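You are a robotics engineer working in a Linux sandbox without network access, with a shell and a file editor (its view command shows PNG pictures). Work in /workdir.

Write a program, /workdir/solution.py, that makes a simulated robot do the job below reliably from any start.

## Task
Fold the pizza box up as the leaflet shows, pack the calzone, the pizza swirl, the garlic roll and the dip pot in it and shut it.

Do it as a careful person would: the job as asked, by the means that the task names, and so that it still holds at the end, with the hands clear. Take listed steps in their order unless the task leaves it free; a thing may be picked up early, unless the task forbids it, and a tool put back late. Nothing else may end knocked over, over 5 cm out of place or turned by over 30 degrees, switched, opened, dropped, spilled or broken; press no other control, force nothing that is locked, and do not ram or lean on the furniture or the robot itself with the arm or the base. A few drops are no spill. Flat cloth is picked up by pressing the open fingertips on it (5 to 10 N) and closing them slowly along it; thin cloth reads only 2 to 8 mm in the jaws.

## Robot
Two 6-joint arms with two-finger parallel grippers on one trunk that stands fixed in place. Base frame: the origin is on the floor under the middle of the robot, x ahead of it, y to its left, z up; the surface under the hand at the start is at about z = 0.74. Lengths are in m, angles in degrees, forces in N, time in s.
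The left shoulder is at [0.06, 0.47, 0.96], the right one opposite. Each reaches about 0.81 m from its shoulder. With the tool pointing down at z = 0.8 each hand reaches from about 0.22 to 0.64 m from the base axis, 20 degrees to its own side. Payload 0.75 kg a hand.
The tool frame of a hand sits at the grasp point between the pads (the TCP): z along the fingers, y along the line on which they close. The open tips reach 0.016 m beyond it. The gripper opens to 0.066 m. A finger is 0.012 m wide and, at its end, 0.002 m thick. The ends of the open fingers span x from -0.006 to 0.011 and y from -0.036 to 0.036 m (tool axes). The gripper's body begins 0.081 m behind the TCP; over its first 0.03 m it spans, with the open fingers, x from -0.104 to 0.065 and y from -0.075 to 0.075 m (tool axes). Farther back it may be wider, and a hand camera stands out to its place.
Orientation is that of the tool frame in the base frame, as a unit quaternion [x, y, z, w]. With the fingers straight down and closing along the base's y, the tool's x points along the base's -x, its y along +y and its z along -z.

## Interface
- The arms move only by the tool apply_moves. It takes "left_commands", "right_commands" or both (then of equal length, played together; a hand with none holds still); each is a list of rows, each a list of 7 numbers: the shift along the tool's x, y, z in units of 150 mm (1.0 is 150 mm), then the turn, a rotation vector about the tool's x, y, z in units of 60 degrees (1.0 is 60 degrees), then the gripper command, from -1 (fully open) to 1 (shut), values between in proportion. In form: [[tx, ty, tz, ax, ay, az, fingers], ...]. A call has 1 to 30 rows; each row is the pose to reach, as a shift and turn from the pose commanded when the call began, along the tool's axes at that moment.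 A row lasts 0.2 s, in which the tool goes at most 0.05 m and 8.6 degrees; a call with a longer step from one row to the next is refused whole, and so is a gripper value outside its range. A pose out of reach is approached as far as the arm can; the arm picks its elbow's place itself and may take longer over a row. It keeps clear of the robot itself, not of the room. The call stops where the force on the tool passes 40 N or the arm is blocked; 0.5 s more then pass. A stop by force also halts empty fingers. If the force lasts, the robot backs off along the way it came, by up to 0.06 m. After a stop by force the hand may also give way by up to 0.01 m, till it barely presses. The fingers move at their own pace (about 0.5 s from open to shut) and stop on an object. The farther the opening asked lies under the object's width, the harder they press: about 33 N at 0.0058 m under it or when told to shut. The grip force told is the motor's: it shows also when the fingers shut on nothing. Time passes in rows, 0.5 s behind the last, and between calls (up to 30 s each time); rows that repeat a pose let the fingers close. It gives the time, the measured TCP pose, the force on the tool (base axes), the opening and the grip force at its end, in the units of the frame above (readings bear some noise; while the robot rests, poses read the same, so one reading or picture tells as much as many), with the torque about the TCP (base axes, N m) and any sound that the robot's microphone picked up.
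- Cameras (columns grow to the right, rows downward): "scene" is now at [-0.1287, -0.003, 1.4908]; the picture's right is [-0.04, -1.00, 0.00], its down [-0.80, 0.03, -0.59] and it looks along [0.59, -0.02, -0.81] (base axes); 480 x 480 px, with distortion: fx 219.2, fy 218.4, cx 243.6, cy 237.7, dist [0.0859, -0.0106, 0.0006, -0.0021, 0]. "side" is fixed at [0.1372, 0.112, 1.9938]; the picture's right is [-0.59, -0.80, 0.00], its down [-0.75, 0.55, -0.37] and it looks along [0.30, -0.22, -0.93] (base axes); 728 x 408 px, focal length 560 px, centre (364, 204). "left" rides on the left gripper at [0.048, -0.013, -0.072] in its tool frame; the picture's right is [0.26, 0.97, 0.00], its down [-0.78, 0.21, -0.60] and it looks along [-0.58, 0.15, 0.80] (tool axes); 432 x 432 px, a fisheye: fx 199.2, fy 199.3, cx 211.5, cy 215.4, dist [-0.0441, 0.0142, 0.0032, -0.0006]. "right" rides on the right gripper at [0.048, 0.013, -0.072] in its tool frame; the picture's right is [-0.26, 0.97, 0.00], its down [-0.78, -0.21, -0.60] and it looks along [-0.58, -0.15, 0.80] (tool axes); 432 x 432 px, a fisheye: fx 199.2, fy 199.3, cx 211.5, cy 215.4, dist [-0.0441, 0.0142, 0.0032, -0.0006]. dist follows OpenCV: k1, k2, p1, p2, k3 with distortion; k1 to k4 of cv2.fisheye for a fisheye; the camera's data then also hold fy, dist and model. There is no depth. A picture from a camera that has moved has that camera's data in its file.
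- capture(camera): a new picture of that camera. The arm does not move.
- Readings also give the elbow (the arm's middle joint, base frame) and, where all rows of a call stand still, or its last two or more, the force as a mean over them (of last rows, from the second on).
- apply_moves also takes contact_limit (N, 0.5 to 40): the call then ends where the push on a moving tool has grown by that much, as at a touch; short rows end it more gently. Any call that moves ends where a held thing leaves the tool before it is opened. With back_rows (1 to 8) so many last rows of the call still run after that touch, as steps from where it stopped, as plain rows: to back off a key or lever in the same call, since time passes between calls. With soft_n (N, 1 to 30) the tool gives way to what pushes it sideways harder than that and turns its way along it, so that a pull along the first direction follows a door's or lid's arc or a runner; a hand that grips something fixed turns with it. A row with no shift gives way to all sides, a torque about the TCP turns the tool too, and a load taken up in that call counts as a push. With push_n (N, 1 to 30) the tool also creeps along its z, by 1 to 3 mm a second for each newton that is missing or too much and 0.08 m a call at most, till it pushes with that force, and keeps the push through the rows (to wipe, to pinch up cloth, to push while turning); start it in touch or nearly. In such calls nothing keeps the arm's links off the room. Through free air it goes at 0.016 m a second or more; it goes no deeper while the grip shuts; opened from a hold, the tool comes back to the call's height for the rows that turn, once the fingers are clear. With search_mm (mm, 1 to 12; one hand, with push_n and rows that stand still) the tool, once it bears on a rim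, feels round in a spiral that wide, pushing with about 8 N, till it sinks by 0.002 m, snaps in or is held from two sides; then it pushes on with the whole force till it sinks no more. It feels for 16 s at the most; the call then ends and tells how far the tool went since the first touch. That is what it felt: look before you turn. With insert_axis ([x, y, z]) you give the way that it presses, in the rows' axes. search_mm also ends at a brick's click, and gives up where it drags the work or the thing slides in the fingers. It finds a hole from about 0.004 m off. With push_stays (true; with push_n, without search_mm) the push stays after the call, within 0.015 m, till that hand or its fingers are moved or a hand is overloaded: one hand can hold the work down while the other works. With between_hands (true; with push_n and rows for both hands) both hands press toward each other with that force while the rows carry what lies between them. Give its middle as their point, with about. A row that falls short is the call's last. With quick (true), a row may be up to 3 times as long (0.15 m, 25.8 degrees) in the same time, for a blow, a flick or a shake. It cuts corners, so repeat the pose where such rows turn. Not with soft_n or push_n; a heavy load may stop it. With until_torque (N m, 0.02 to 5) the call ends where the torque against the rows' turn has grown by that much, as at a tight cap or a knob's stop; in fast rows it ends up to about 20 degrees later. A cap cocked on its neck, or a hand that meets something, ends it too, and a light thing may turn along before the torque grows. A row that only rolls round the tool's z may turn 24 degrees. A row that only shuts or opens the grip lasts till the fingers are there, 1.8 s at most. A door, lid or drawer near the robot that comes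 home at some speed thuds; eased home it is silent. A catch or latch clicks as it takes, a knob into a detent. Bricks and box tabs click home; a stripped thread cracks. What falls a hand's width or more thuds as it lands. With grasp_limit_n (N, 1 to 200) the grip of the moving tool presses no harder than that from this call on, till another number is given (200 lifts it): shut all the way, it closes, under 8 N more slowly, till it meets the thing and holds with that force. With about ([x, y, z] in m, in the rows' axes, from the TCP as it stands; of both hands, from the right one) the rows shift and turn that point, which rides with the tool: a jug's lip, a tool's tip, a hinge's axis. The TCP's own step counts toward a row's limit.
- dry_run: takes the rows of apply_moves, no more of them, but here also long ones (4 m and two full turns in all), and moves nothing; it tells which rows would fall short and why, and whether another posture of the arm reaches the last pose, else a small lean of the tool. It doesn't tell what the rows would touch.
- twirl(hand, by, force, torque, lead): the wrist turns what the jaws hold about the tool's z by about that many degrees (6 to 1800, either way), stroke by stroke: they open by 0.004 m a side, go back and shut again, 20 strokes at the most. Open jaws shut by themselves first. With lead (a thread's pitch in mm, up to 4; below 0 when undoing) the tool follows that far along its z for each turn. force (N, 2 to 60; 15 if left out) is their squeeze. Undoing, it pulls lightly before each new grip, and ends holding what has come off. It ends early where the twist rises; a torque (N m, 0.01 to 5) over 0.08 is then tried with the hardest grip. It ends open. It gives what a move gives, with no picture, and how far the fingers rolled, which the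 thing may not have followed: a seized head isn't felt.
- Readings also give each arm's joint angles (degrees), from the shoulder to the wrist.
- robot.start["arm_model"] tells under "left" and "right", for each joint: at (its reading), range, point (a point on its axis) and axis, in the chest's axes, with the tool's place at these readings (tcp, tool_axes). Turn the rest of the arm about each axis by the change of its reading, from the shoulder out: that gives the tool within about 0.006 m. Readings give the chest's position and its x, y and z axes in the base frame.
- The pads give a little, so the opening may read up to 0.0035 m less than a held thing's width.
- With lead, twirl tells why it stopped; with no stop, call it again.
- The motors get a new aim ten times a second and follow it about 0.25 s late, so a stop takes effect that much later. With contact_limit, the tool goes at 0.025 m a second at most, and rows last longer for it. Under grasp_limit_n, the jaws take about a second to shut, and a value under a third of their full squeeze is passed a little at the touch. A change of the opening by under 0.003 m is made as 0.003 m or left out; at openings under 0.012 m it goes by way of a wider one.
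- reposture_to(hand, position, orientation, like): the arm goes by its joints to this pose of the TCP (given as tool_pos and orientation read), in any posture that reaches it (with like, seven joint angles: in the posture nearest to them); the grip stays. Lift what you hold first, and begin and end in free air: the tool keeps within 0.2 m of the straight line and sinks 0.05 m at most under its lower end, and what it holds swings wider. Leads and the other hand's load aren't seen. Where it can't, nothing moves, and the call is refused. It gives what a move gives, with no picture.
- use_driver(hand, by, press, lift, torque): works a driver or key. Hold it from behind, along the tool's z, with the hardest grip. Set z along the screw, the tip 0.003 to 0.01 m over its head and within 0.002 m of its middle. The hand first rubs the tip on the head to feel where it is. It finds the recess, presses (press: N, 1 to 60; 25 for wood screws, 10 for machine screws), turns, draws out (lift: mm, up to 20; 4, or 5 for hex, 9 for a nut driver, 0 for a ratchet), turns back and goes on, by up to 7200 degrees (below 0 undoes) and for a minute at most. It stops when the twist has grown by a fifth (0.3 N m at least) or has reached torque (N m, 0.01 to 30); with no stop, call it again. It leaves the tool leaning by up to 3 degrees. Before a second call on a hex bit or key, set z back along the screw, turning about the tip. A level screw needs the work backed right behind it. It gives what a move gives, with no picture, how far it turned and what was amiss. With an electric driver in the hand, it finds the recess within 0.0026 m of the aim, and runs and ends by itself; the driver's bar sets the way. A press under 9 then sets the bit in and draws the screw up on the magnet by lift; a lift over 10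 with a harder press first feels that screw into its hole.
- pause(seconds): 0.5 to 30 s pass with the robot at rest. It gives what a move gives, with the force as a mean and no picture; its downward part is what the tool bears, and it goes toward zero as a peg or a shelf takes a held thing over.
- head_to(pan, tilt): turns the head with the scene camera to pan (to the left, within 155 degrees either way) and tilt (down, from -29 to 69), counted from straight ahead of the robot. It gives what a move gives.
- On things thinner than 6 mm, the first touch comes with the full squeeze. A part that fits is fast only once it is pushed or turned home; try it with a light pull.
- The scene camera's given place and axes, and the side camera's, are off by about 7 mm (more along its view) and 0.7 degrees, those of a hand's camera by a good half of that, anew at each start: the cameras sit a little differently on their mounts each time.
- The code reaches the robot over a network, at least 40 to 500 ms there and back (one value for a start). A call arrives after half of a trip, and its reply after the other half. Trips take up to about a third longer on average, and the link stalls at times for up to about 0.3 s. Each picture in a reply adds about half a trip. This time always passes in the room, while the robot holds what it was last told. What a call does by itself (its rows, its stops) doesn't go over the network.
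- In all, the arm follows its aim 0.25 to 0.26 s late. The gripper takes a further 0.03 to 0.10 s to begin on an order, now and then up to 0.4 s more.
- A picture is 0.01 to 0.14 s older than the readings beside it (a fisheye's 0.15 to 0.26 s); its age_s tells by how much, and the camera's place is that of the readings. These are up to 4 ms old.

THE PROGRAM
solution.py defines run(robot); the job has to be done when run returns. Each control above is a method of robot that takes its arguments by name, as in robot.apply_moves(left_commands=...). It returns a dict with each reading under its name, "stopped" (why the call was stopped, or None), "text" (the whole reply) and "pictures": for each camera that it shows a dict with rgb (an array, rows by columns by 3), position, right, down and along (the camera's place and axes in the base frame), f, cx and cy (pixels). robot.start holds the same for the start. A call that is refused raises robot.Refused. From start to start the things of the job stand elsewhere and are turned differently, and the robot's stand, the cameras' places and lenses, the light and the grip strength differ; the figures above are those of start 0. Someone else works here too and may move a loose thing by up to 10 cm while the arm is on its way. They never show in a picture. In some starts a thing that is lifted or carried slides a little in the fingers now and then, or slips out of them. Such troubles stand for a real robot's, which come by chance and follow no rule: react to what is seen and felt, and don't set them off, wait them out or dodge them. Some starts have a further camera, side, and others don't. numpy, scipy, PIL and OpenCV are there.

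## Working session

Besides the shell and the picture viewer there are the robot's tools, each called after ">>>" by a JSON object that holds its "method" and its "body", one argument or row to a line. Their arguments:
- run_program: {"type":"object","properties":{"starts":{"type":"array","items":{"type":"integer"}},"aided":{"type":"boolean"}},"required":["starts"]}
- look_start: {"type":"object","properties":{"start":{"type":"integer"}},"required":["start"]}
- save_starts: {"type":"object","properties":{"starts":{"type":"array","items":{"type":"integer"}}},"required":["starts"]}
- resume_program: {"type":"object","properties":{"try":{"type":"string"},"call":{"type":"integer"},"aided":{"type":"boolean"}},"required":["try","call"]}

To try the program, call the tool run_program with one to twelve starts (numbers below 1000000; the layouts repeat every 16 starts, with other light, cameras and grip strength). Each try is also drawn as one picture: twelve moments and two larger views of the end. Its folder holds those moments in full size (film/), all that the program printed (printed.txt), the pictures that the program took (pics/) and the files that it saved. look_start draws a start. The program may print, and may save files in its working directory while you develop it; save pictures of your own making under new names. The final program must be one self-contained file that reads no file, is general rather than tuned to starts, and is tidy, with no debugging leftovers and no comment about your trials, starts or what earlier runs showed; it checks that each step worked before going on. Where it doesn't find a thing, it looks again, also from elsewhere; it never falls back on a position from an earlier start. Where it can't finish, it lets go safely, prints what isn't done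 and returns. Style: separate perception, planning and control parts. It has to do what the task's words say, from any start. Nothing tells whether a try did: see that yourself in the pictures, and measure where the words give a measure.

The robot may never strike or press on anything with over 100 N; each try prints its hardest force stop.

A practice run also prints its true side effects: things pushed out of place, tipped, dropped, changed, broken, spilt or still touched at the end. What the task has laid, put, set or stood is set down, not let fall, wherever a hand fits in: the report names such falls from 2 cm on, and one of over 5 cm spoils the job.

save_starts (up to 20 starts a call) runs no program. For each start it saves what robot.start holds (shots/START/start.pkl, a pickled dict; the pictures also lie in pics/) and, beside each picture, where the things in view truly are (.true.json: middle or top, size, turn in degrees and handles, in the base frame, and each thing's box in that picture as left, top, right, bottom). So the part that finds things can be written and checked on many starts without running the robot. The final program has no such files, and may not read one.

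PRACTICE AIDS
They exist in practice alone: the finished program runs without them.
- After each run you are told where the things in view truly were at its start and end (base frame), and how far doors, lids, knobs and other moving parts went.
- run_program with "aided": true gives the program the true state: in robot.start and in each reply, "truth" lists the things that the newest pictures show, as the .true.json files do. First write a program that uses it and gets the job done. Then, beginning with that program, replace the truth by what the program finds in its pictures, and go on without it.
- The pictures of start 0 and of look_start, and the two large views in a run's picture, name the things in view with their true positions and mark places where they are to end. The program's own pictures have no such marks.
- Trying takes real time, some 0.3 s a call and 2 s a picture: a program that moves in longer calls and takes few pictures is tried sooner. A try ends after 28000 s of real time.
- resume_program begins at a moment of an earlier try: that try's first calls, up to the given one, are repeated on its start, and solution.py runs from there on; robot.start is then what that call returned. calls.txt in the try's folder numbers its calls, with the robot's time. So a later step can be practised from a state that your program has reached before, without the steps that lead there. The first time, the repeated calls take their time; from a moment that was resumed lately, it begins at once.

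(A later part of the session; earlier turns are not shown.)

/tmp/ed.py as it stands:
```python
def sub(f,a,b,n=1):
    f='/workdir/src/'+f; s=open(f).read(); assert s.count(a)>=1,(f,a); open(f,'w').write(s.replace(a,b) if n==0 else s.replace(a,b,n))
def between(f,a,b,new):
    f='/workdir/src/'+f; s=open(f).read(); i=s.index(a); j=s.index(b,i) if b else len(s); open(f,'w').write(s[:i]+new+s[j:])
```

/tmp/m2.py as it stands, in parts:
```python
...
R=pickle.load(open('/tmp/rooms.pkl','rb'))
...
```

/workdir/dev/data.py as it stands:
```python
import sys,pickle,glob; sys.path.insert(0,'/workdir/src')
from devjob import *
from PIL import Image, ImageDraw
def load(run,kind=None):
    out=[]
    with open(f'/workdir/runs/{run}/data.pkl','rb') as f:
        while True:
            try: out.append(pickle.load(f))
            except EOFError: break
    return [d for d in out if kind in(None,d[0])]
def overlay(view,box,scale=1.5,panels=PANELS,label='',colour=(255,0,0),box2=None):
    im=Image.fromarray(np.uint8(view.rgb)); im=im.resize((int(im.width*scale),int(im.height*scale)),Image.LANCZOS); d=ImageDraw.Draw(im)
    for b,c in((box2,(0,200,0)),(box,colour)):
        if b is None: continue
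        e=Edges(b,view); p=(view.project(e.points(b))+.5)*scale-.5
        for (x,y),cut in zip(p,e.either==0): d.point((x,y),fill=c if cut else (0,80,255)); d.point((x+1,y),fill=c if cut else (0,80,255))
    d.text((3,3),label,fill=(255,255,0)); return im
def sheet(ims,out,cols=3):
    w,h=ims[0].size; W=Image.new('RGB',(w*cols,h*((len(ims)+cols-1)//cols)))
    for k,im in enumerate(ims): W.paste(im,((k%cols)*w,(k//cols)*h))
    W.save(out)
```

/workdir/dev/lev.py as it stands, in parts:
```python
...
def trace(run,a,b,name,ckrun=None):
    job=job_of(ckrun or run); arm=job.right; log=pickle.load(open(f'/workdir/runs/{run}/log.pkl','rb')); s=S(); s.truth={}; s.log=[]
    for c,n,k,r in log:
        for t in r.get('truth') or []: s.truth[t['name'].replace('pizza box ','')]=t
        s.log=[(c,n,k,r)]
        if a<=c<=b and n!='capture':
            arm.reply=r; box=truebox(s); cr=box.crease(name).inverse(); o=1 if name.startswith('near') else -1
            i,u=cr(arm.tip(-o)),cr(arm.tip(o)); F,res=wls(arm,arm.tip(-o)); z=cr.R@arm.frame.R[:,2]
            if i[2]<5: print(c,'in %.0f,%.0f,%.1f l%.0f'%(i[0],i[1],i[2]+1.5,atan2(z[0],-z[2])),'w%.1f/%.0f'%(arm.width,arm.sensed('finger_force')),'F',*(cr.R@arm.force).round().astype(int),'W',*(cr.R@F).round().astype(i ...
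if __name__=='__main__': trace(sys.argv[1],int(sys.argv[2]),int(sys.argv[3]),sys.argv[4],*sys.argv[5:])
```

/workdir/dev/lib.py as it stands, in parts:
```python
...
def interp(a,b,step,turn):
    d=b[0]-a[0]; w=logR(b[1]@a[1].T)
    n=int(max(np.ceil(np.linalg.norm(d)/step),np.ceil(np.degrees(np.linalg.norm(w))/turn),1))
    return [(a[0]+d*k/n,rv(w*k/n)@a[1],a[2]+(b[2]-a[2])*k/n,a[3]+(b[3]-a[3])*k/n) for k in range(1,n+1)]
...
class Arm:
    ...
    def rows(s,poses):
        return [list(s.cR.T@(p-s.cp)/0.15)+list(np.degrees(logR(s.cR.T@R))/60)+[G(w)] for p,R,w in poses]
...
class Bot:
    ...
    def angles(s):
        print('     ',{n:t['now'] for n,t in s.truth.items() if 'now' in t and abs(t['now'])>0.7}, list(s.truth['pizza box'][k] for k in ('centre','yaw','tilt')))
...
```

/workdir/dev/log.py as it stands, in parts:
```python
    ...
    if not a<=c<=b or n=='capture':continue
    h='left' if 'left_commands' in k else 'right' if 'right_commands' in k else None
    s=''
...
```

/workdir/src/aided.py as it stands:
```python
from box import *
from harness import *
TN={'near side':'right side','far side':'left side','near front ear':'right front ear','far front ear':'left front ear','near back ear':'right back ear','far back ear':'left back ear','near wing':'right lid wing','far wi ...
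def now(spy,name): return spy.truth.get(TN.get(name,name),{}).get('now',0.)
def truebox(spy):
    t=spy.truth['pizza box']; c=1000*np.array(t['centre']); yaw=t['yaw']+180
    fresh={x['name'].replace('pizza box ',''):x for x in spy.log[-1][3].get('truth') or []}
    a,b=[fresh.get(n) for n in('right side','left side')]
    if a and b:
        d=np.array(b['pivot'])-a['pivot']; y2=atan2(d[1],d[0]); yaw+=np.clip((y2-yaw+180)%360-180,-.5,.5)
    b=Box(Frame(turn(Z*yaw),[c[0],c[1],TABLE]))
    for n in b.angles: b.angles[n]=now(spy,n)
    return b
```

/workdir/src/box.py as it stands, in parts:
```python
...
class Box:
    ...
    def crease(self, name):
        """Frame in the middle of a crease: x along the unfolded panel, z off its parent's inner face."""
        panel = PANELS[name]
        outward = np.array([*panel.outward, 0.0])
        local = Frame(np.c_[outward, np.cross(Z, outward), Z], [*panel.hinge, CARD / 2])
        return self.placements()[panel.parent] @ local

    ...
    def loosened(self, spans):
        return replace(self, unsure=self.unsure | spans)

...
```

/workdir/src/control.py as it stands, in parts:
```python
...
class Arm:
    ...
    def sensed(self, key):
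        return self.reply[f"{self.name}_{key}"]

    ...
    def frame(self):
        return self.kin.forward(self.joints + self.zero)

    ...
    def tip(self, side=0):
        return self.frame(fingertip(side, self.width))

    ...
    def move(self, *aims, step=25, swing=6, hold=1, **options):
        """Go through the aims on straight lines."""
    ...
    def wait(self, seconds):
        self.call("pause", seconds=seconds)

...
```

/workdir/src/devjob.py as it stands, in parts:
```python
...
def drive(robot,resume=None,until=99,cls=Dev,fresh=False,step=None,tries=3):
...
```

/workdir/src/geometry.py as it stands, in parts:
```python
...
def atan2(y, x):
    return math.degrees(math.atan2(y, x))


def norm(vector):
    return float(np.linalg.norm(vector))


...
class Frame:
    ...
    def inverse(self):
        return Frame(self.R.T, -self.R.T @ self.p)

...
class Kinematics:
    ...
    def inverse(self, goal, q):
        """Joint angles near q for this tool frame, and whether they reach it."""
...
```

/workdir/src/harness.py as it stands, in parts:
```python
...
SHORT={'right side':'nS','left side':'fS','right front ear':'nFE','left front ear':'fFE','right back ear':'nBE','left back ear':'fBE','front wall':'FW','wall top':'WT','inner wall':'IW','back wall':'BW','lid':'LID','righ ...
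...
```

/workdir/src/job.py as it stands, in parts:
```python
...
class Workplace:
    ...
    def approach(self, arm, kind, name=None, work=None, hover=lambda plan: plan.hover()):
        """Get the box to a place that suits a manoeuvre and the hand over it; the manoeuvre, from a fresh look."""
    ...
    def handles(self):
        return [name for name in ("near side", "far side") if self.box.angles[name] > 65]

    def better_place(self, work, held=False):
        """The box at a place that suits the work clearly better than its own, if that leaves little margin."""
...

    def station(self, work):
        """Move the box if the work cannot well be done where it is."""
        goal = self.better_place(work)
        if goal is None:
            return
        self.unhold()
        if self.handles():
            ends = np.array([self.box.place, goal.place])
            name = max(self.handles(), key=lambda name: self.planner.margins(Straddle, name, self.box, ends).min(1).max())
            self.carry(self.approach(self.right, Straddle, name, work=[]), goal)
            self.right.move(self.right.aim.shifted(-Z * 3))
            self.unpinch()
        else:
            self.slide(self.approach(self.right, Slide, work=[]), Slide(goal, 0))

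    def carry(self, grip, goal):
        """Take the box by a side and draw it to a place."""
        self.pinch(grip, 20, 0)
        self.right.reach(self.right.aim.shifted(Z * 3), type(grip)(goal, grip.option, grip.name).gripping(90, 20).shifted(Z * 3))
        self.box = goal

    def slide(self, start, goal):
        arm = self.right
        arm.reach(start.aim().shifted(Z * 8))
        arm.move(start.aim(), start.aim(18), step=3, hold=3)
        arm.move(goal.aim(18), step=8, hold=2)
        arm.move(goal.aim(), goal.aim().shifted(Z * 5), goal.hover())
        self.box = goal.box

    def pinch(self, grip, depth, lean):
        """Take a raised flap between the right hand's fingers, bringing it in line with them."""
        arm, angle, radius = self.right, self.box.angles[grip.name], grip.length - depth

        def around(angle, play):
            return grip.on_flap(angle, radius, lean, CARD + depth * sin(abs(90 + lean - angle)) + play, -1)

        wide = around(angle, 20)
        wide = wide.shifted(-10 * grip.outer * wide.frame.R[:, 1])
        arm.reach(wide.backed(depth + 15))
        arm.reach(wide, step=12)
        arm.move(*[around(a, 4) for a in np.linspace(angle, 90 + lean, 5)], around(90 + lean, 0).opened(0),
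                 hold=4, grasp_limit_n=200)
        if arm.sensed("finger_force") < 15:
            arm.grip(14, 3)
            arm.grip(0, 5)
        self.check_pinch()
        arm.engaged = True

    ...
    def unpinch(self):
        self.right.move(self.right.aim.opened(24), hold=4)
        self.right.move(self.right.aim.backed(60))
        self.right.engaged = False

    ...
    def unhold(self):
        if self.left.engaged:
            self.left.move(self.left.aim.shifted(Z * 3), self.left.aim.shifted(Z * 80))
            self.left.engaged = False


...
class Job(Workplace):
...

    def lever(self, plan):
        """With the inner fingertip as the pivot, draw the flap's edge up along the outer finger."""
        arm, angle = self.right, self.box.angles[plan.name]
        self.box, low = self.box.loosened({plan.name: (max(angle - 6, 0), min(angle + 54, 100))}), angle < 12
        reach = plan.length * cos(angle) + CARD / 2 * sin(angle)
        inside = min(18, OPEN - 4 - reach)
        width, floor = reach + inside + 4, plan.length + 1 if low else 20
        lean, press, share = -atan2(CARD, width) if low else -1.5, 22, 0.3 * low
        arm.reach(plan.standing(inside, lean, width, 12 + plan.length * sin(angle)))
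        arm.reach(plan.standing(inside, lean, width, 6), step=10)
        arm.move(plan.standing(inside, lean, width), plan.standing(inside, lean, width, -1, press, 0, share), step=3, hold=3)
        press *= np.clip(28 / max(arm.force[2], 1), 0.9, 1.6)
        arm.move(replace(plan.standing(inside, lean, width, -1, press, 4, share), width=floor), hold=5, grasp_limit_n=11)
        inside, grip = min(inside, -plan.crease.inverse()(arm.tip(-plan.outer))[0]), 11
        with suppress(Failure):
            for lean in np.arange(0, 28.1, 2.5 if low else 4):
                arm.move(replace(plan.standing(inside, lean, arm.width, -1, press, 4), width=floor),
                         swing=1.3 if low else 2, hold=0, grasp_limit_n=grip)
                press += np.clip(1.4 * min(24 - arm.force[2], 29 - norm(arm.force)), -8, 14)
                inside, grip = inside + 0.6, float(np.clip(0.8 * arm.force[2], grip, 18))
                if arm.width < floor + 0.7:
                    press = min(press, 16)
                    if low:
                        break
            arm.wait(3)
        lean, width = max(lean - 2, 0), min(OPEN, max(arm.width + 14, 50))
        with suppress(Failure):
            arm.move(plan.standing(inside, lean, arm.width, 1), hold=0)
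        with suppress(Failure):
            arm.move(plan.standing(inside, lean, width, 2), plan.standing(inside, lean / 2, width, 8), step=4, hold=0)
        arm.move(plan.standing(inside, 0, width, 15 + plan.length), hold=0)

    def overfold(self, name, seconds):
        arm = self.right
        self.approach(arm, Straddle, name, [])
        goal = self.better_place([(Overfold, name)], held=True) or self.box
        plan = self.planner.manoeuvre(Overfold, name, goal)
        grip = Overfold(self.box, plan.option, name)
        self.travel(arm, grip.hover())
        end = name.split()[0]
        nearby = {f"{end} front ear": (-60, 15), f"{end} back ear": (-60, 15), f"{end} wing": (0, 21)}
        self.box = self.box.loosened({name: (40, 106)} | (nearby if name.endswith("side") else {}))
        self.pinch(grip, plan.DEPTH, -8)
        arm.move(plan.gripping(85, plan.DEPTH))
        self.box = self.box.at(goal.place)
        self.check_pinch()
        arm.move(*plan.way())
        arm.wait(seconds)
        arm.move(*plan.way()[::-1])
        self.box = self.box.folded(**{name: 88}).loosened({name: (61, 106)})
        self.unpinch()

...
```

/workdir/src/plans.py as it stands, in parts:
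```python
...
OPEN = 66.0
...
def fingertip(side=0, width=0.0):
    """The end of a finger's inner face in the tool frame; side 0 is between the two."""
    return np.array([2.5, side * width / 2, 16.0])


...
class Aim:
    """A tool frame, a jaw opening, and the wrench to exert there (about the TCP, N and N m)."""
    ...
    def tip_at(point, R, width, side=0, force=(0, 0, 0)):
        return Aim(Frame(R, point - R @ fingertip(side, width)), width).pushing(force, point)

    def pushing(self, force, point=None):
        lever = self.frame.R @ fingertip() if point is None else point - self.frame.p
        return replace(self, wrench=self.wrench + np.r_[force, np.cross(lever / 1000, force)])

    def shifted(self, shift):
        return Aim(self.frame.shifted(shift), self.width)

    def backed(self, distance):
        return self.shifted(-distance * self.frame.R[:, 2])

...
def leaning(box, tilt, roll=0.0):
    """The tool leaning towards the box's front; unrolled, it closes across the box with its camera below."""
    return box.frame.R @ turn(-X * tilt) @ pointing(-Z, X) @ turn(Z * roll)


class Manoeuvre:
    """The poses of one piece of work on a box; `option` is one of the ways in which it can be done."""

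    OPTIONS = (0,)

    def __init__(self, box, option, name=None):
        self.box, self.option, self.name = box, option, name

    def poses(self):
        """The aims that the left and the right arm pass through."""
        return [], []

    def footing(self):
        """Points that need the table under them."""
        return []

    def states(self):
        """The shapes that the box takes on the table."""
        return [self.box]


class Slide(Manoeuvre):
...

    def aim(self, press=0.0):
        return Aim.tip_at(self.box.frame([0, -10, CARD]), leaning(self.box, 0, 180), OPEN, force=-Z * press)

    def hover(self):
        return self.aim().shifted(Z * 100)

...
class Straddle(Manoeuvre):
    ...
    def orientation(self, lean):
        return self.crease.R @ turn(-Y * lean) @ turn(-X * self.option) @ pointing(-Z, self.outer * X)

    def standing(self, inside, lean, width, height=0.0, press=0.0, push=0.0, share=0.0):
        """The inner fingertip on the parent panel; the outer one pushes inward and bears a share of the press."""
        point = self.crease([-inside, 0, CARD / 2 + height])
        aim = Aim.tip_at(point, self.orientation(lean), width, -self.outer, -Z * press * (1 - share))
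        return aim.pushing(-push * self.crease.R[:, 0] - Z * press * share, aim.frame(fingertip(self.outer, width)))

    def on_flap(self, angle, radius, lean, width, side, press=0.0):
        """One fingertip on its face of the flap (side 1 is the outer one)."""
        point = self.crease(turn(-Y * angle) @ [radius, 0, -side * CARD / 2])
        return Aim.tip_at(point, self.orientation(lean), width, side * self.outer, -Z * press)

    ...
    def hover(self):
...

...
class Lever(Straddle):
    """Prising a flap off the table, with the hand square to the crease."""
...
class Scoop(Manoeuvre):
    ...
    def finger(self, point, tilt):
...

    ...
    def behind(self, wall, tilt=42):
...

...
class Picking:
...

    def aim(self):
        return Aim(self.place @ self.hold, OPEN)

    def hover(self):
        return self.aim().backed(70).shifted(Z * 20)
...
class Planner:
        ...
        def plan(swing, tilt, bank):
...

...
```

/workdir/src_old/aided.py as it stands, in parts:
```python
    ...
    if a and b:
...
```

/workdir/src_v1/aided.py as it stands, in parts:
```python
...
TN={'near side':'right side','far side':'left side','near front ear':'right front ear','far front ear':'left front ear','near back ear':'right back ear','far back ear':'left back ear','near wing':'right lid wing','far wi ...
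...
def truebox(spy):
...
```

```bash
cd /workdir; cat /tmp/ed.py; cp -r src /tmp/src_066; cat > /tmp/e1.py <<'EOF'
exec(open('/tmp/ed.py').read())
between('job.py','    def lever(self, plan):','    def overfold(self','''    def lever(self, plan):
        """With the inner fingertip as the pivot, draw the flap's edge up along the outer finger."""
        arm, angle = self.right, self.box.angles[plan.name]
        self.box, flat = self.box.loosened({plan.name: (max(angle - 6, 0), min(angle + 66, 100))}), angle < 12
        reach = plan.length * cos(angle) + CARD / 2 * sin(angle)
        inside = min(12 if flat else 20, OPEN - 5 - reach)
        width, floor = reach + inside + 5, plan.length - 11 if flat else 14
        lean, grip, press = (-atan2(CARD, width), 17, 24) if flat else (-1.5, 9, 18)
        arm.reach(plan.standing(inside, lean, width, 12 + plan.length * sin(angle)))
        arm.reach(plan.standing(inside, lean, width, 6), step=10)
        arm.move(plan.standing(inside, lean, width), plan.standing(inside, lean, width, -1, -Z * press, 0.3 * flat), step=3, hold=3)
        force = -Z * press * np.clip((press + 4) / max(arm.force[2], 1), 0.9, 1.6)
        arm.move(replace(plan.standing(inside, lean, width, -1, force, 0.3 * flat), width=floor), hold=5, grasp_limit_n=min(grip, 12))
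        inside, width = min(inside, -plan.crease.inverse()(arm.tip(-plan.outer))[0]), arm.width
        with suppress(Failure):
            for lean in plan.LEANS:
                arm.move(replace(plan.standing(inside, lean, width, -1, force), width=floor), swing=1.5 if flat else 2.5,
                         hold=0, grasp_limit_n=grip)
                wanted = (plan.crease.R[:, 0] * np.interp(lean, [15, 30], [0.5, 0.35]) + Z) * press
                force += np.clip([0.6, 0.6, 1.2] * (arm.force - wanted), -12, 8)
                inside, width = inside - (width - arm.width) / 2, arm.width
                if width < floor + 1:
                    break
            arm.wait(4)
        with suppress(Failure):
            arm.move(plan.standing(inside, lean, width, 0, force / 4), hold=0)
        width = min(OPEN, max(width + 14, 40))
        with suppress(Failure):
            arm.move(plan.standing(inside + 3, lean, width, 2), hold=2)
        arm.move(plan.standing(inside + 3, lean, width, 8).backed(10), plan.standing(inside + 3, lean, width, 20).backed(55), hold=0)

''')
between('plans.py','    def standing(self','    def on_flap(self','''    def standing(self, inside, lean, width, height=0.0, force=np.zeros(3), share=0.0):
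        """The inner fingertip on the parent panel; the outer one bears a share of the force."""
        point = self.crease([-inside, 0, CARD / 2 + height])
        aim = Aim.tip_at(point, self.orientation(lean), width, -self.outer, force * (1 - share))
        return aim.pushing(force * share, aim.frame(fingertip(self.outer, width)))

''')
sub('plans.py','''    OPTIONS = (0,)

    def poses(self):
        return [], [self.hover(), self.standing(18, 0, OPEN), self.standing(18, 16, 60), self.standing(18, 33, 50)]
''','''    OPTIONS = (0,)
    LEANS = (0, 2.5, 5, 8, 11, 14, 17, 20, 24, 28, 32, 36, 40, 44, 48)

    def poses(self):
        return [], [self.hover(), self.standing(18, 0, OPEN), self.standing(10, 24, 55), self.standing(0, self.LEANS[-1], 45)]
''')
between('job.py','    def station(self, work):','    def carry(self','''    def station(self, work):
        """Move the box if the work cannot well be done where it is."""
        goal = self.better_place(work)
        if goal is None:
            return
        self.unhold()
        ends = np.array([self.box.place, goal.place])
        margins = {name: self.planner.margins(Straddle, name, self.box, ends).min(1).max() for name in self.handles()}
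        if max(margins.values(), default=-np.inf) > -10:
            self.carry(self.approach(self.right, Straddle, max(margins, key=margins.get), work=[]), goal)
            self.right.move(self.right.aim.shifted(-Z * 3))
            self.unpinch()
        else:
            self.slide(self.approach(self.right, Slide, work=[]), goal.frame.p)

''')
between('job.py','    def slide(self','    def pinch(self','''    def slide(self, plan, goal):
        """Drag the box to a point, going on by as much as the hand stays behind."""
        arm, shift, press = self.right, goal - plan.box.frame.p, -Z * 14
        arm.reach(plan.aim().shifted(Z * 8))
        arm.move(plan.aim(), plan.aim().pushing(press), step=3, hold=3)
        start, lead = arm.tip(), np.zeros(3)
        for _ in range(3):
            arm.move(plan.aim().shifted(shift + lead).pushing(press), step=8, hold=2)
            lead += (start + shift - arm.tip()) * [1, 1, 0]
        there = plan.aim().shifted((arm.tip() - start) * [1, 1, 0])
        self.box = self.box.at(self.box.place + (arm.tip() - start) * [1, 1, 0])
        arm.move(there.pushing(press), there, there.shifted(Z * 5), there.shifted(Z * 100))

''')
between('plans.py','''    def aim(self, press=0.0):
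        return Aim.tip_at(self.box.frame([0, -10''','    def hover(self):\n        return self.aim().shifted(Z * 100)','''    def aim(self):
        return Aim.tip_at(self.box.frame([0, -10, CARD]), leaning(self.box, 0, 180), OPEN)

''')
EOF
python /tmp/e1.py; grep -n "standing(" src/*.py | grep -v "job.py"; cat /tmp/m2.py; cat solution.py
```

```text
def sub(f,a,b,n=1):
    f='/workdir/src/'+f; s=open(f).read(); assert s.count(a)>=1,(f,a); open(f,'w').write(s.replace(a,b) if n==0 else s.replace(a,b,n))
def between(f,a,b,new):
    f='/workdir/src/'+f; s=open(f).read(); i=s.index(a); j=s.index(b,i) if b else len(s); open(f,'w').write(s[:i]+new+s[j:])
src/plans.py:118:    def standing(self, inside, lean, width, height=0.0, force=np.zeros(3), share=0.0):
src/plans.py:137:        return self.standing(18, 0, OPEN, 100)
src/plans.py:162:        return [], [self.hover(), self.standing(18, 0, OPEN), self.standing(10, 24, 55), self.standing(0, self.LEANS[-1], 45)]
import sys,pickle; sys.path.insert(0,'/workdir/src')
from plans import *
np.set_printoptions(precision=0,suppress=True,linewidth=200)
R=pickle.load(open('/tmp/rooms.pkl','rb'))
R[5][0].leaflet=Line(np.array([630,-260.]),turn(Z*6)[:2,0]); R[10][0].leaflet=Line(np.array([520,-300.]),turn(Z*5)[:2,0])
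sh=[np.array([60,470,960.]),np.array([60,-470,960.])]
for n in range(16):
    room,b=R[n]; P=Planner(room,sh); out=[]
    t=b.folded(far_side=90,near_side=90,front_wall=90,wall_top=82,inner_wall=97,near_front_ear=90,far_front_ear=90,near_back_ear=85,far_back_ear=85)
    for name,box,mt in(('far side',b,False),('near side',b.folded(far_side=88),True),('far wing',t,True),('near wing',t.folded(far_wing=90),True),('flap',t.folded(far_wing=90,near_wing=90),True)):
        g,m=P.best_place([(Lever,name)],box,mt); out.append('%s %.0f %s'%(name,m,g.place))
    print(n,b.place,*out,sep=' | ')
import sys; sys.path.insert(0,'/workdir/src')
from devjob import *
def run(robot): drive(robot)
```

```bash
cd /workdir; sed -i 's/(arm.force - wanted), -12, 8)/(arm.force - wanted), -10, 10)/' src/job.py; python /tmp/m2.py | cut -c1-220
```

```text
0 | [ 436. -211.    9.] | far side 34 [ 420. -213.    9.] | near side 46 [ 460. -226.   16.] | far wing 45 [ 473. -154.  -32.] | near wing 70 [ 433. -213.   10.] | flap 74 [ 433. -213.   10.]
1 | [ 456. -199.   -8.] | far side 46 [ 427. -220.   -8.] | near side 49 [ 453. -200.   -8.] | far wing 45 [ 473. -154.  -32.] | near wing 46 [ 460. -200.   -6.] | flap 45 [ 453. -194.  -10.]
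2 | [ 424. -230.    1.] | far side 45 [ 413. -213.    1.] | near side 58 [ 427. -233.    2.] | far wing 45 [ 447. -114.  -26.] | near wing 45 [ 427. -233.    2.] | flap 47 [ 427. -200.   10.]
3 | [ 375. -154.  -10.] | far side 46 [ 374. -173.  -10.] | near side 46 [ 406. -180.  -20.] | far wing 45 [ 426. -100.  -24.] | near wing 47 [473. -94. -16.] | flap 46 [ 380. -153.   -8.]
4 | [ 337. -164.  -12.] | far side 45 [ 346. -166.  -12.] | near side 45 [ 413. -166.  -12.] | far wing 45 [ 426. -100.  -24.] | near wing 45 [ 400. -140.    6.] | flap 45 [ 347. -154.   -2.]
5 | [ 425. -173.   -1.] | far side 48 [ 407. -200.   -1.] | near side 46 [ 427. -193.    2.] | far wing 43 [ 440. -120.  -26.] | near wing 46 [ 433. -173.    0.] | flap 68 [ 427. -173.    0.]
6 | [ 442. -170.  -11.] | far side 46 [ 413. -186.  -11.] | near side 45 [ 453. -173.  -16.] | far wing 45 [ 466. -140.  -30.] | near wing 52 [ 460. -173.   -2.] | flap 45 [ 440. -147.  -16.]
7 | [ 422. -209.  -28.] | far side 46 [ 420. -206.  -28.] | near side 49 [ 420. -206.  -28.] | far wing 46 [ 460. -134.  -30.] | near wing 45 [ 467. -200.   -8.] | flap 46 [ 433. -207.  -18.]
8 | [ 340. -235.   -9.] | far side 30 [ 347. -233.   -9.] | near side 31 [ 400. -213.   -8.] | far wing 26 [ 400. -120.  -16.] | near wing 37 [ 386. -354.    2.] | flap 47 [ 353. -233.   -4.]
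9 | [ 407. -217.   -9.] | far side 56 [ 407. -220.   -9.] | near side 49 [ 413. -220.  -10.] | far wing 45 [ 473. -154.  -32.] | near wing 51 [ 433. -220.    2.] | flap 47 [ 407. -194.  -10.]
10 | [ 369. -250.    4.] | far side 34 [ 327. -233.    4.] | near side 24 [ 387. -253.    0.] | far wing 23 [ 354. -374.    6.] | near wing 45 [ 367. -327.   10.] | flap 47 [ 367. -227.    4.]
11 | [ 310. -194.   20.] | far side 18 [ 333. -200.   20.] | near side 46 [ 413. -306.   10.] | far wing 40 [ 387. -367.   16.] | near wing 47 [ 360. -193.   20.] | flap 45 [ 353. -193.   14.]
12 | [ 428. -265.  -14.] | far side 52 [ 427. -267.  -14.] | near side 64 [ 427. -267.  -14.] | far wing 45 [ 500. -187.  -36.] | near wing 47 [ 453. -266.   -4.] | flap 45 [ 427. -260.  -16.]
13 | [ 325. -177.   -6.] | far side 31 [ 333. -180.   -6.] | near side 23 [ 387. -180.   -6.] | far wing 40 [367. -60. -14.] | near wing 29 [ 386. -106.    2.] | flap 45 [ 333. -134.    0.]
14 | [ 448. -118.  -36.] | far side 46 [ 460. -200.  -36.] | near side 45 [ 460. -140.  -36.] | far wing 46 [ 460. -120.  -36.] | near wing 50 [ 507. -120.  -14.] | flap 48 [ 473. -120.  -24.]
15 | [ 332. -237.    1.] | far side 34 [ 320. -227.    1.] | near side 46 [ 407. -247.  -20.] | far wing 32 [ 440. -147.  -24.] | near wing 34 [ 434. -127.   -8.] | flap 46 [ 333. -227.    2.]
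```

```bash
cd /workdir; cat > src/exp.py <<'EOF'
from devjob import *
class Exp(Dev):
    FLAPS=('far side','near side','far wing')
    def inspect(self,name):
        t=truebox(self.robot); self.box=replace(self.box,unsure={},angles=t.angles).at(self.box.place+t.place-getattr(self,'t0',t.place)); self.t0=t.place
    def look(self,views):
        super().look(views); self.t0=truebox(self.robot).place
    def lever(self,plan):
        a=truebox(self.robot); c=self.robot.calls; t0=self.robot.clock
        super().lever(plan); b=truebox(self.robot)
        top=max(t.get('now',0) for cc,n,k,r in self.robot.log if cc>c for t in r.get('truth') or [] if t['name'].endswith(TN[plan.name]))
        print('%d-%d %s %.0f>%.0f>%.0f'%(c,self.robot.calls,SHORT[TN[plan.name]],a.angles[plan.name],top,b.angles[plan.name]),'%.0f %.0f %.0f'%tuple(b.place-a.place),'%.0fs'%(self.robot.clock-t0))
    def steps(self):
        yield 'survey',self.prepare
        for f in self.FLAPS: yield f,partial(self.prise,f)
EOF
cat > solution.py <<'EOF'
import sys; sys.path.insert(0,'/workdir/src')
from exp import *
def run(robot): drive(robot,resume='066_start0/ck_1.pkl',cls=Exp,tries=1)
EOF
```

```text
(no output)
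```

>>> {"method": "resume_program", "body": {
  "try": "066_start0",
  "call": 69,
  "aided": true
}}

```text
start 0: the program ran to its end; ended at 496 s after 183 calls; force stops 0; side effects: none; picture: runs/067_start0/film.png
truly, at the start (base frame, m): pizza box middle [0.423, -0.202, 0.741], turned -170.0 degrees; calzone middle [0.406, 0.088, 0.762], turned -84.0 degrees; pizza box inside top [0.424, -0.204, 0.743], turned -170.0 degrees; pizza swirl middle [0.486, 0.088, 0.76], turned -50.0 degrees; garlic roll middle [0.566, 0.088, 0.762], turned -90.0 degrees; dip pot middle [0.644, 0.089, 0.762], turned -80.0 degrees; pizza box right side middle [0.309, -0.221, 0.741], turned to 0.0 degrees (shut 90.0, open 0.0); pizza box right back ear middle [0.33, -0.34, 0.741], turned to 0.0 degrees (shut 90.0, open 0.0); pizza box right front ear middle [0.289, -0.101, 0.741], turned to -0.0 degrees (shut 90.0, open 0.0); pizza box back wall middle [0.444, -0.321, 0.741], turned to -0.0 degrees (shut 90.0, open 0.0); pizza box front wall middle [0.403, -0.083, 0.741], turned to -0.0 degrees (shut 90.0, open 0.0); pizza box wall top middle [0.399, -0.056, 0.741], turned to -0.0 degrees (shut 90.0, open 0.0); pizza box left side middle [0.538, -0.183, 0.741], turned to 0.0 degrees (shut 90.0, open 0.0); pizza box inner wall middle [0.394, -0.03, 0.741], turned to 0.0 degrees (shut 90.0, open 0.0); pizza box left back ear middle [0.557, -0.302, 0.741], turned to 0.0 degrees (shut 90.0, open 0.0); pizza box left front ear middle [0.517, -0.062, 0.741], turned to -0.0 degrees (shut 90.0, open 0.0)
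truly, at the end (base frame, m): pizza box middle [0.52, -0.212, 0.741], turned -177.0 degrees; calzone middle [0.406, 0.088, 0.762], turned -84.0 degrees; pizza box inside top [0.52, -0.214, 0.743], turned -177.0 degrees; pizza swirl middle [0.486, 0.088, 0.76], turned -50.0 degrees; garlic roll middle [0.566, 0.088, 0.762], turned -90.0 degrees; dip pot middle [0.644, 0.089, 0.762], turned -80.0 degrees; pizza box right lid wing middle [0.429, -0.457, 0.742], turned to 0.5 degrees (shut 90.0, open 0.0); pizza box right back ear middle [0.418, -0.338, 0.757], turned to 0.4 degrees (shut 90.0, open 0.0); pizza box lid middle [0.534, -0.448, 0.742], turned to -0.0 degrees (shut 90.0, open 0.0); pizza box lid flap middle [0.541, -0.559, 0.742], turned to 0.0 degrees (shut 90.0, open 0.0); folded class t-shirt middle [0.526, 0.273, 0.791], turned -90.0 degrees; pizza box back wall middle [0.527, -0.332, 0.742], turned to 0.0 degrees (shut 90.0, open 0.0); folded class t-shirt middle [0.528, 0.28, 0.771], turned -89.0 degrees; pizza box right side middle [0.411, -0.218, 0.757], turned to 40.5 degrees (shut 90.0, open 0.0); folded class t-shirt middle [0.516, 0.274, 0.75], turned -91.0 degrees; pizza box left lid wing middle [0.64, -0.445, 0.742], turned to 0.2 degrees (shut 90.0, open 0.0)
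truly, parts that move: pizza box right side turns from 90 (shut) to 0 (open) degrees: 0 at the start, 0 to 74.9 on the way, 40.5 at the end; pizza box right back ear turns from 90 (shut) to 0 (open) degrees: 0 at the start, 0 to 0.8 on the way, 0.4 at the end; pizza box right front ear turns from 90 (shut) to 0 (open) degrees: -0 at the start, -0 to 1 on the way, 0.2 at the end; pizza box back wall turns from 90 (shut) to 0 (open) degrees: -0 at the start, -2.2 to 0.9 on the way, 0 at the end; pizza box front wall turns from 90 (shut) to 0 (open) degrees: -0 at the start, -0 to 1.1 on the way, 0.5 at the end; pizza box wall top turns from 90 (shut) to 0 (open) degrees: -0 at the start, -0.2 to -0 on the way, -0.2 at the end; pizza box left side turns from 90 (shut) to 0 (open) degrees: 0 at the start, 0 to 134.2 on the way, 78.2 at the end; pizza box inner wall turns from 90 (shut) to 0 (open) degrees: 0 at the start, -0.1 to 0 on the way, -0.1 at the end
72-90 fS 0>16>1 4 3 0 34s
93-120 fS 1>49>24 -26 -4 0 51s
123-148 fS 24>86>49 -6 -1 -0 48s
151-176 fS 49>134>79 4 2 0 47s
193-220 nS 0>48>24 45 6 -1 50s
FAIL near side 249 the right arm cannot reach [ 462. -215.  830.] lever
252 t496 END near side  | nS=40 fS=78 box 520 -212 741 yaw 3 tilt 0
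wall 307
```

```bash
cd /workdir; python dev/lev.py 067_start0 72 148 'far side' 066_start0; echo;  python dev/lev.py 067_start0 193 250 'near side' 066_start0
```

```text
79 in -13,-3,1.5 l-2 w66.0/0 F -7 -3 21 W -6 -2 22 a0 423 -202 10
80 in -13,-2,1.1 l-3 w60.7/10 F -3 -1 28 W -9 -3 28 a0 425 -202 10
81 in -12,-3,1.4 l1 w59.2/15 F 7 4 15 W 5 3 16 a4 425 -202 10
82 in -12,-2,1.5 l3 w59.0/15 F 12 -2 21 W 10 -3 19 a7 425 -202 10
83 in -12,-2,1.6 l5 w59.0/14 F 15 2 23 W 12 1 23 a10 425 -202 10
84 in -12,-2,1.6 l8 w58.5/14 F 16 1 24 W 13 0 25 a13 425 -202 9
85 in -12,-3,1.7 l10 w58.3/14 F 15 1 24 W 11 0 25 a16 424 -201 9
86 in -11,-2,1.5 l12 w36.7/0 F 0 -3 29 W -1 -4 31 a1 425 -201 9
87 in -11,-2,1.5 l12 w36.5/0 F 1 -3 29 W -2 -4 30 a1 425 -201 9
88 in -12,-3,1.9 l13 w37.0/1 F -8 -3 16 W -8 -4 14 a1 428 -199 10
89 in -8,-6,4.2 l14 w50.8/0 F -9 -3 3 W -8 -1 2 a1 427 -199 10
100 in -14,-3,1.2 l-3 w65.8/0 F 2 2 20 W 4 2 22 a1 428 -199 10
101 in -14,-4,1.0 l-3 w61.0/10 F 0 1 28 W -2 -1 30 a1 429 -199 10
102 in -10,-4,1.6 l1 w58.0/9 F 11 4 6 W 11 3 6 a6 428 -199 10
103 in -6,-3,1.4 l3 w53.7/15 F 11 0 22 W 9 -1 22 a8 427 -200 10
104 in -6,-4,1.6 l5 w53.5/15 F 16 0 22 W 14 0 22 a10 426 -199 9
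105 in -6,-4,1.3 l8 w53.5/15 F 15 1 24 W 13 0 25 a13 426 -199 9
106 in -7,-3,1.7 l11 w53.2/16 F 12 1 24 W 9 0 26 a17 426 -199 9
107 in -7,-4,1.8 l13 w52.7/15 F 15 1 23 W 11 -1 26 a19 426 -198 9
108 in -6,-3,1.9 l17 w52.5/16 F 15 1 23 W 11 0 27 a23 425 -198 9
109 in 1,-2,2.2 l20 w45.7/15 F 12 1 20 W 10 0 22 a23 421 -198 8
110 in 1,-2,2.2 l23 w45.5/16 F 19 2 25 W 13 0 35 a26 421 -198 8
111 in 2,-3,2.1 l27 w45.5/17 F 11 3 26 W 5 0 36 a31 420 -197 8
112 in 1,-2,2.3 l31 w45.2/15 F 6 -1 25 W 0 -4 34 a34 420 -197 8
113 in 1,-2,2.6 l35 w45.0/15 F 7 -1 24 W 1 -3 35 a38 420 -197 8
114 in 2,-2,2.9 l38 w45.0/15 F 7 -1 25 W 7 0 32 a41 420 -197 8
115 in 1,-2,2.7 l41 w45.0/15 F 6 -2 31 W 10 1 30 a44 420 -197 8
116 in 1,-2,2.9 l45 w45.0/14 F 6 -2 30 W 9 1 26 a48 420 -197 8
117 in 1,-2,2.7 l45 w45.2/16 F 5 -2 30 W 8 0 26 a48 420 -197 8
118 in 0,-2,4.7 l47 w45.0/33 F 6 2 -2 W -1 -1 -4 a49 420 -198 8
119 in 0,-1,5.8 l47 w59.2/0 F 1 1 -7 W 1 1 -7 a24 417 -200 10
128 in -18,-4,1.7 l-1 w66.0/0 F -5 -2 17 W -4 -2 19 a24 401 -203 10
129 in -17,-3,1.4 l-2 w59.0/8 F -3 0 24 W -3 -1 26 a24 402 -203 10
130 in -17,-3,1.5 l0 w58.5/6 F 8 4 11 W 6 3 12 a27 402 -203 10
131 in -17,-3,1.8 l3 w57.8/8 F 9 -1 16 W 7 -2 15 a32 402 -203 10
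132 in -17,-3,1.7 l5 w57.3/7 F 10 0 15 W 8 -1 15 a35 402 -203 10
133 in -18,-3,1.9 l8 w56.5/8 F 11 1 18 W 9 0 19 a39 402 -203 10
134 in -17,-3,1.8 l11 w55.8/6 F 9 0 19 W 7 -1 22 a43 402 -203 10
135 in -18,-3,2.1 l14 w54.5/7 F 11 0 16 W 8 -1 21 a47 402 -203 10
136 in -17,-2,2.2 l16 w53.5/9 F 10 0 19 W 8 -1 24 a51 401 -203 9
137 in -15,-2,2.5 l19 w51.5/6 F 12 2 14 W 9 0 19 a55 401 -203 9
138 in -15,-1,2.3 l23 w50.0/7 F 9 1 20 W 5 -1 28 a60 401 -203 9
139 in -15,-1,2.6 l27 w48.3/6 F 6 0 19 W 3 -1 23 a66 401 -203 9
140 in -13,-1,3.0 l31 w45.5/6 F 4 -2 16 W 3 -2 18 a70 401 -203 9
141 in -11,0,3.1 l35 w44.2/6 F 9 1 18 W 6 0 24 a74 401 -203 9
142 in -11,1,3.1 l38 w43.0/7 F 4 -2 23 W 5 -1 22 a78 401 -203 9
143 in -11,0,3.0 l42 w41.5/7 F 3 -3 26 W 4 -2 24 a82 401 -203 9
144 in -9,-1,3.5 l46 w38.7/8 F 6 1 19 W 8 2 17 a86 401 -203 9
145 in -8,-1,3.4 l46 w38.7/7 F 6 0 20 W 8 1 17 a86 400 -203 9
146 in -1,-3,3.6 l47 w37.5/3 F 0 -2 6 W -1 -3 5 a79 396 -204 9
147 in -2,-3,6.2 l48 w52.5/0 F 3 1 -7 W 0 0 -6 a49 395 -204 10

200 in -11,3,1.9 l-2 w65.8/0 F -2 -1 21 W 3 1 24 a0 458 -215 4
201 in -11,3,1.8 l-2 w59.0/10 F -3 -1 26 W -2 -1 27 a0 456 -215 4
202 in -11,3,1.8 l0 w58.7/16 F 2 4 23 W 1 3 28 a4 456 -215 4
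203 in -11,3,1.7 l2 w58.5/15 F 10 -2 24 W 9 -2 17 a6 456 -215 5
204 in -11,3,1.7 l4 w58.5/15 F 13 -1 26 W 12 -1 24 a8 458 -214 6
205 in -11,4,1.8 l7 w58.3/16 F 13 0 26 W 12 -1 25 a12 459 -213 6
206 in -11,3,2.0 l9 w58.0/15 F 13 -1 23 W 11 -2 22 a15 459 -213 6
207 in -11,4,1.9 l12 w57.8/15 F 14 1 25 W 12 1 24 a18 460 -213 6
208 in -11,3,2.1 l15 w57.3/16 F 12 -1 26 W 10 -1 25 a22 460 -213 7
209 in -11,3,2.3 l18 w57.0/15 F 12 -1 24 W 10 -1 23 a25 460 -213 7
210 in -10,3,2.2 l22 w54.8/14 F 15 0 27 W 13 -1 25 a29 460 -213 7
211 in -2,4,2.6 l27 w47.8/12 F 8 -3 25 W 6 -3 23 a31 461 -212 7
212 in 1,4,3.1 l30 w44.5/16 F 16 5 27 W 15 5 22 a33 462 -212 7
213 in 2,4,3.5 l34 w44.0/15 F 9 -2 21 W 8 -3 17 a37 462 -212 7
214 in 2,4,3.5 l38 w44.0/15 F 11 0 28 W 10 0 24 a40 462 -212 7
215 in 1,4,3.9 l42 w44.0/15 F 6 0 24 W 6 0 19 a45 462 -212 7
216 in 1,4,3.7 l46 w44.0/15 F 11 0 27 W 10 -1 22 a48 462 -212 7
217 in 2,4,3.7 l46 w44.0/15 F 10 0 26 W 9 -1 22 a48 463 -212 7
218 in 1,4,5.6 l47 w44.5/0 F -2 -1 -2 W -1 -1 -2 a24 464 -214 4
219 in 0,3,5.0 l48 w58.5/0 F -12 -6 -6 W -10 -4 -6 a24 463 -214 4
230 in -16,2,1.7 l-1 w65.5/0 F 4 4 14 W 4 3 17 a24 510 -214 3
231 in -17,2,1.7 l-1 w58.3/8 F 1 2 19 W -1 1 21 a24 508 -214 3
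232 in -17,2,1.8 l1 w58.0/8 F 1 2 19 W 0 2 21 a27 508 -214 3
233 in -17,2,1.5 l2 w57.5/6 F 11 -2 22 W 11 -2 18 a29 508 -214 3
234 in -17,3,1.9 l5 w56.8/8 F 9 1 19 W 8 1 18 a33 508 -213 3
235 in -16,3,1.7 l8 w56.3/7 F 10 -1 18 W 9 -1 17 a37 509 -213 3
236 in -16,3,1.7 l11 w55.5/8 F 2 -3 18 W 3 -3 19 a41 509 -213 3
237 in -16,3,1.9 l12 w54.2/9 F 12 2 18 W 12 2 17 a43 514 -212 4
238 in -15,3,2.0 l15 w53.5/7 F 10 0 18 W 9 -1 17 a46 515 -212 4
239 in -15,3,1.8 l18 w52.7/9 F 5 -1 19 W 5 -1 18 a51 515 -212 4
240 in -15,3,2.1 l21 w51.7/6 F 14 2 20 W 12 2 18 a55 515 -212 4
241 in -15,3,2.5 l25 w50.5/6 F 7 -2 17 W 6 -2 14 a61 515 -212 4
242 in -15,3,2.4 l29 w48.8/7 F 6 0 20 W 6 0 18 a66 515 -212 4
243 in -13,3,3.0 l33 w46.2/6 F 3 -1 18 W 3 -1 17 a71 515 -212 4
244 in -12,3,2.7 l37 w44.7/8 F 13 2 21 W 12 1 18 a75 515 -212 4
245 in -1,4,3.0 l43 w40.0/6 F 1 -2 15 W 2 -2 14 a70 520 -212 4
246 in -1,4,2.9 l46 w39.5/9 F 19 6 26 W 18 6 23 a73 521 -212 4
247 in -1,4,3.0 l45 w39.5/9 F 16 5 26 W 14 4 25 a73 521 -212 4
249 in 1,2,4.2 l48 w53.2/0 F -17 -7 -6 W -15 -5 -5 a41 520 -212 3
250 in -5,1,3.5 l49 w65.5/0 F 14 7 7 W 13 6 6 a40 520 -212 3
```

```bash
cd /workdir; python dev/log.py 067_start0 116 124 fS; python dev/log.py 067_start0 216 224 nS,fS; python dev/log.py 067_start0 145 150 fS; ls runs/067_start0 runs/067_start0/pics | head -30
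```

```text
116 r3 513,-183,31 F6,-1,30 w45/14 c-36,-7,-52 fS=48 box=420,-197,741,y8,t0 
117 pause4 
118 r2 512,-182,32 F5,3,-2 w45/33 c-4,3,-2 fS=49 box=420,-198,743,y9,t1 
119 r3 512,-180,39 F1,1,-7 w59/0 c7,3,12 fS=24 box=417,-200,744,y10,t1 
120 r4 474,-189,94 F6,4,-7 w59/0 c0,3,6 box=401,-203,742,y10,t0 
121 r15 503,-183,121 F-11,-7,-1 w66/0 c4,1,0 
122 pause0.5 
124 r4 507,-181,54 F-2,1,2 w66/0 c2,-1,-3 
216 r3 366,-221,31 F-10,-1,27 w44/15 c5,-14,-21 nS=48 fS=79 box=462,-212,741,y7,t0 
217 pause4 box=463,-212,741,y7,t0 
218 r1 368,-219,33 F2,2,-2 w44/0 c2,1,2 nS=24 box=464,-214,746,y4,t1 
219 r3 363,-218,38 F11,6,-6 w58/0 c2,4,8 box=463,-214,744,y4,t0 
220 r4 403,-214,91 F-14,-6,2 w58/0 c3,0,1 box=503,-209,794,y4,t2 
221 r8 395,-212,120 F9,6,-2 w66/0 c1,2,5 fS=78 box=510,-214,742,y3,t0 
222 pause0.5 
224 r4 399,-214,51 F1,1,3 w66/0 c1,-2,-4 
145 pause4 fS=86 box=400,-203,741,y9,t0 
146 r1 483,-188,28 F1,-2,6 w38/3 c-5,3,-9 fS=79 box=396,-204,741,y9,t0 
147 r3 487,-188,36 F2,2,-7 w52/0 c3,5,10 fS=49 box=395,-204,741,y10,t0 
148 r4 444,-194,91 F6,4,-7 w52/0 c-1,2,6 
149 r16 497,-186,119 F-12,-6,0 w66/0 c5,2,1 
150 pause0.5 
runs/067_start0:
calls.txt
ck_2.pkl
data.pkl
detail.txt
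film
film.png
log.pkl
pics
printed.txt
solution.py

runs/067_start0/pics:
092_scene.json
092_scene.png
095_right.json
095_right.png
120_right.json
120_right.png
154_right.json
154_right.png
186_right.json
186_right.png
217_right.json
217_right.png
232_right.json
232_right.png
265_right.json
265_right.png
```

```bash
cd /workdir; cat > dev/strokes.py <<'EOF'
import sys,pickle,glob; sys.path.insert(0,'/workdir/src')
from harness import *
def strokes(run):
    log=pickle.load(open(f'{run}/log.pkl','rb')); T={}; rows=[]
    for c,n,k,r in log:
        for t in r.get('truth') or []: T[SHORT.get(t['name'].replace('pizza box ',''),t['name'])]=t
        if 'pizza box' in T: rows.append((c,n,k,r,{q:t['now'] for q,t in T.items() if 'now' in t},np.r_[1000*np.array(T['pizza box']['centre']),T['pizza box']['yaw']]))
    i=0; out=[]
    while i<len(rows):
        c,n,k,r,A,b=rows[i]
        if 'right_commands' in k and 4.5<k.get('grasp_limit_n',200)<30 and k.get('grasp_limit_n')!=8:
            j=i
            while j+1<len(rows) and rows[j+1][2].get('grasp_limit_n',200)<30: j+=1
            e=min(j+5,len(rows)-1); name=max(('fS','nS','fW','nW','FL'),key=lambda q:max(x[4].get(q,0) for x in rows[i:e])-A.get(q,0))
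            seq=[x[4].get(name,0) for x in rows[i:j+1]]; d=rows[e][5]-rows[i-1][5]; d[3]=(d[3]+180)%360-180
            if j>i: out.append('%s@%d %.0f>%.0f>%.0f%s d%.0f/%.0f%s%s'%(name,c,seq[0],max(seq),rows[e][4].get(name,0),' SLIP' if seq[-1]<max(seq)-8 else '',norm(d[:2]),d[3],' UP%.0f'%(max(x[5][2] for x in rows[i:e+1])-741) if max(x[5][2] for x in rows[i:e+1])>745 else '',' STOP' if any(x[3].get('stopped') for x in rows[i:e]) else ''))
            i=j
        i+=1
    return out
for p in sys.argv[1:]:
    for run in sorted(glob.glob(f'/workdir/runs/{p}*')):
        s=strokes(run)
        if '-f' in sys.argv: s=[x for x in s if int(x.split()[1].split('>')[0])<12]
        print(run.split('/')[-1],' | '.join(s))
EOF
python dev/strokes.py 066 063 062 -f
```

```text
066_start0 fS@80 0>32>13 d21/-4 | nS@277 0>32>14 d16/3 STOP
066_start10 fS@89 -0>33>12 SLIP d13/-2 | nS@264 0>27>9 SLIP d13/-1 | nS@309 9>34>14 d20/-1
066_start13 fS@81 0>14>0 SLIP d6/-2 | fS@108 0>16>2 SLIP d6/-2 | fS@143 2>30>12 d27/-7 | fS@185 11>37>16 d31/-7
066_start14 fS@80 0>16>1 SLIP d15/-4 | fS@108 0>29>11 d20/-7 | fS@150 11>38>17 SLIP d23/-5 STOP
066_start2 fS@81 -0>33>14 d17/-5 | nS@360 0>31>11 SLIP d21/4 | nS@393 11>36>15 d27/4
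066_start4 fS@80 0>19>4 SLIP d11/-4 | fS@108 4>34>15 d21/-7
066_start5 fS@89 0>32>14 d13/-5 | nS@318 0>30>10 SLIP d17/1 | nS@349 10>43>21 d19/2
066_start8 fS@83 0>27>7 SLIP d8/-5 | fS@123 7>42>19 d14/-6
063_start19 fW@782 0>15>0 SLIP d1/-1 | fW@797 0>16>1 SLIP d1/-1 | fW@813 1>20>4 d4/-1 | fW@826 4>18>4 d8/-1 | fW@837 4>20>5 d2/-1 STOP | fW@870 5>19>5 d5/0 STOP | fW@884 5>18>5 d3/0
062_start19 fW@772 0>10>0 SLIP d6/-1 | fW@788 -0>11>0 SLIP d6/0 | fW@802 0>12>0 SLIP d14/0 | fW@818 0>4>0 d6/-1 | fW@850 0>12>0 SLIP d4/0 | fW@864 0>6>1 d11/-1 | fW@877 1>14>0 SLIP d10/-1 | fW@890 0>12>0 SLIP d16/-2 | fW@925 0>14>0 SLIP d13/-2 | fW@941 0>11>0 SLIP d6/0
```

```bash
cd /workdir; cat > src/exp2.py <<'EOF'
from exp import *
class Hold(Exp):
    def trial(self,name,share,extra,inside,top=12,first=12,H=0.3):
        arm=self.right; t=truebox(self.robot); self.box=replace(self.box,unsure={},angles=t.angles).at(self.box.place+t.place-self.t0); self.t0=t.place
        plan=Lever(self.box,0,name); a0=t.angles[name]
        inside=min(inside,OPEN-4-plan.length); width=plan.length+inside+4; floor=plan.length-8; lean=-atan2(CARD,width)-extra; press=24
        arm.reach(plan.standing(inside,lean,width,7+extra),step=10)
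        arm.move(plan.standing(inside,lean,width,extra),plan.standing(inside,lean,width,-1+extra,-Z*press,share),step=3,hold=3)
        force=-Z*press*np.clip((press+4)/max(arm.force[2],1),0.9,1.6)
        arm.move(replace(plan.standing(inside,lean,width,-1+extra,force,share),width=floor),hold=5,grasp_limit_n=first)
        cr=plan.crease.inverse(); z=cr.R@arm.frame.R[:,2]
        s='%s sh%.1f x%.1f in%d a0=%.1f l%.1f z%.1f/%.1f w%.1f'%(name,share,extra,inside,a0,atan2(z[0],-z[2]),cr(arm.tip(-plan.outer))[2]+1.5,cr(arm.tip(plan.outer))[2]+1.5,arm.width)
        inside,width=min(inside,-cr(arm.tip(-plan.outer))[0]),arm.width
        def step(lean,grip,hold=0):
            nonlocal force,inside,width
            arm.move(replace(plan.standing(inside,lean,width,-1,force),width=floor),swing=1.5,hold=hold,grasp_limit_n=grip)
            wanted=(plan.crease.R[:,0]*H+Z)*press
            force=force+np.clip([.6,.6,1.2]*(arm.force-wanted),-10,10)*(hold==0)
            width=arm.width
        with suppress(Failure):
            for lean in (-1,1,3,5,6.5,8,9.5,11):
                step(lean,first if lean<2 else 15)
                if now(self.robot,name)>top or width<floor+2: break
            z=cr.R@arm.frame.R[:,2]
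            s+=' | l%.1f a%.1f w%.1f H%.0f'%(atan2(z[0],-z[2]),now(self.robot,name),width,(cr.R@arm.force)[0])
            for g in (12,10,8,6,4,2,1):
                if now(self.robot,name)<5: break
                step(lean,g,1); s+=' %d:%.1f/%.0f'%(g,now(self.robot,name),arm.sensed('finger_force'))
        print(s)
        with suppress(Failure): arm.move(plan.standing(inside,lean,width,0,force/4),hold=0)
        arm.move(plan.standing(inside,lean,OPEN,3),plan.standing(inside,lean/2,OPEN,12),hold=0)
    def test(self):
        self.approach(self.right,Lever,'far side')
        for share,extra,first in ((.3,0,12),(.6,0,8),(.6,1.5,8),(.9,1.5,6),(0,-1,12),(.3,0,12),(.6,1.5,12)):
            self.trial('far side',share,extra,18,first=first)
    def steps(self):
        yield 'survey',self.prepare
        yield 'test',self.test
EOF
cat > solution.py <<'EOF'
import sys; sys.path.insert(0,'/workdir/src')
from exp2 import *
def run(robot): drive(robot,resume='066_start0/ck_1.pkl',cls=Hold,tries=1)
EOF
```

```text
(no output)
```

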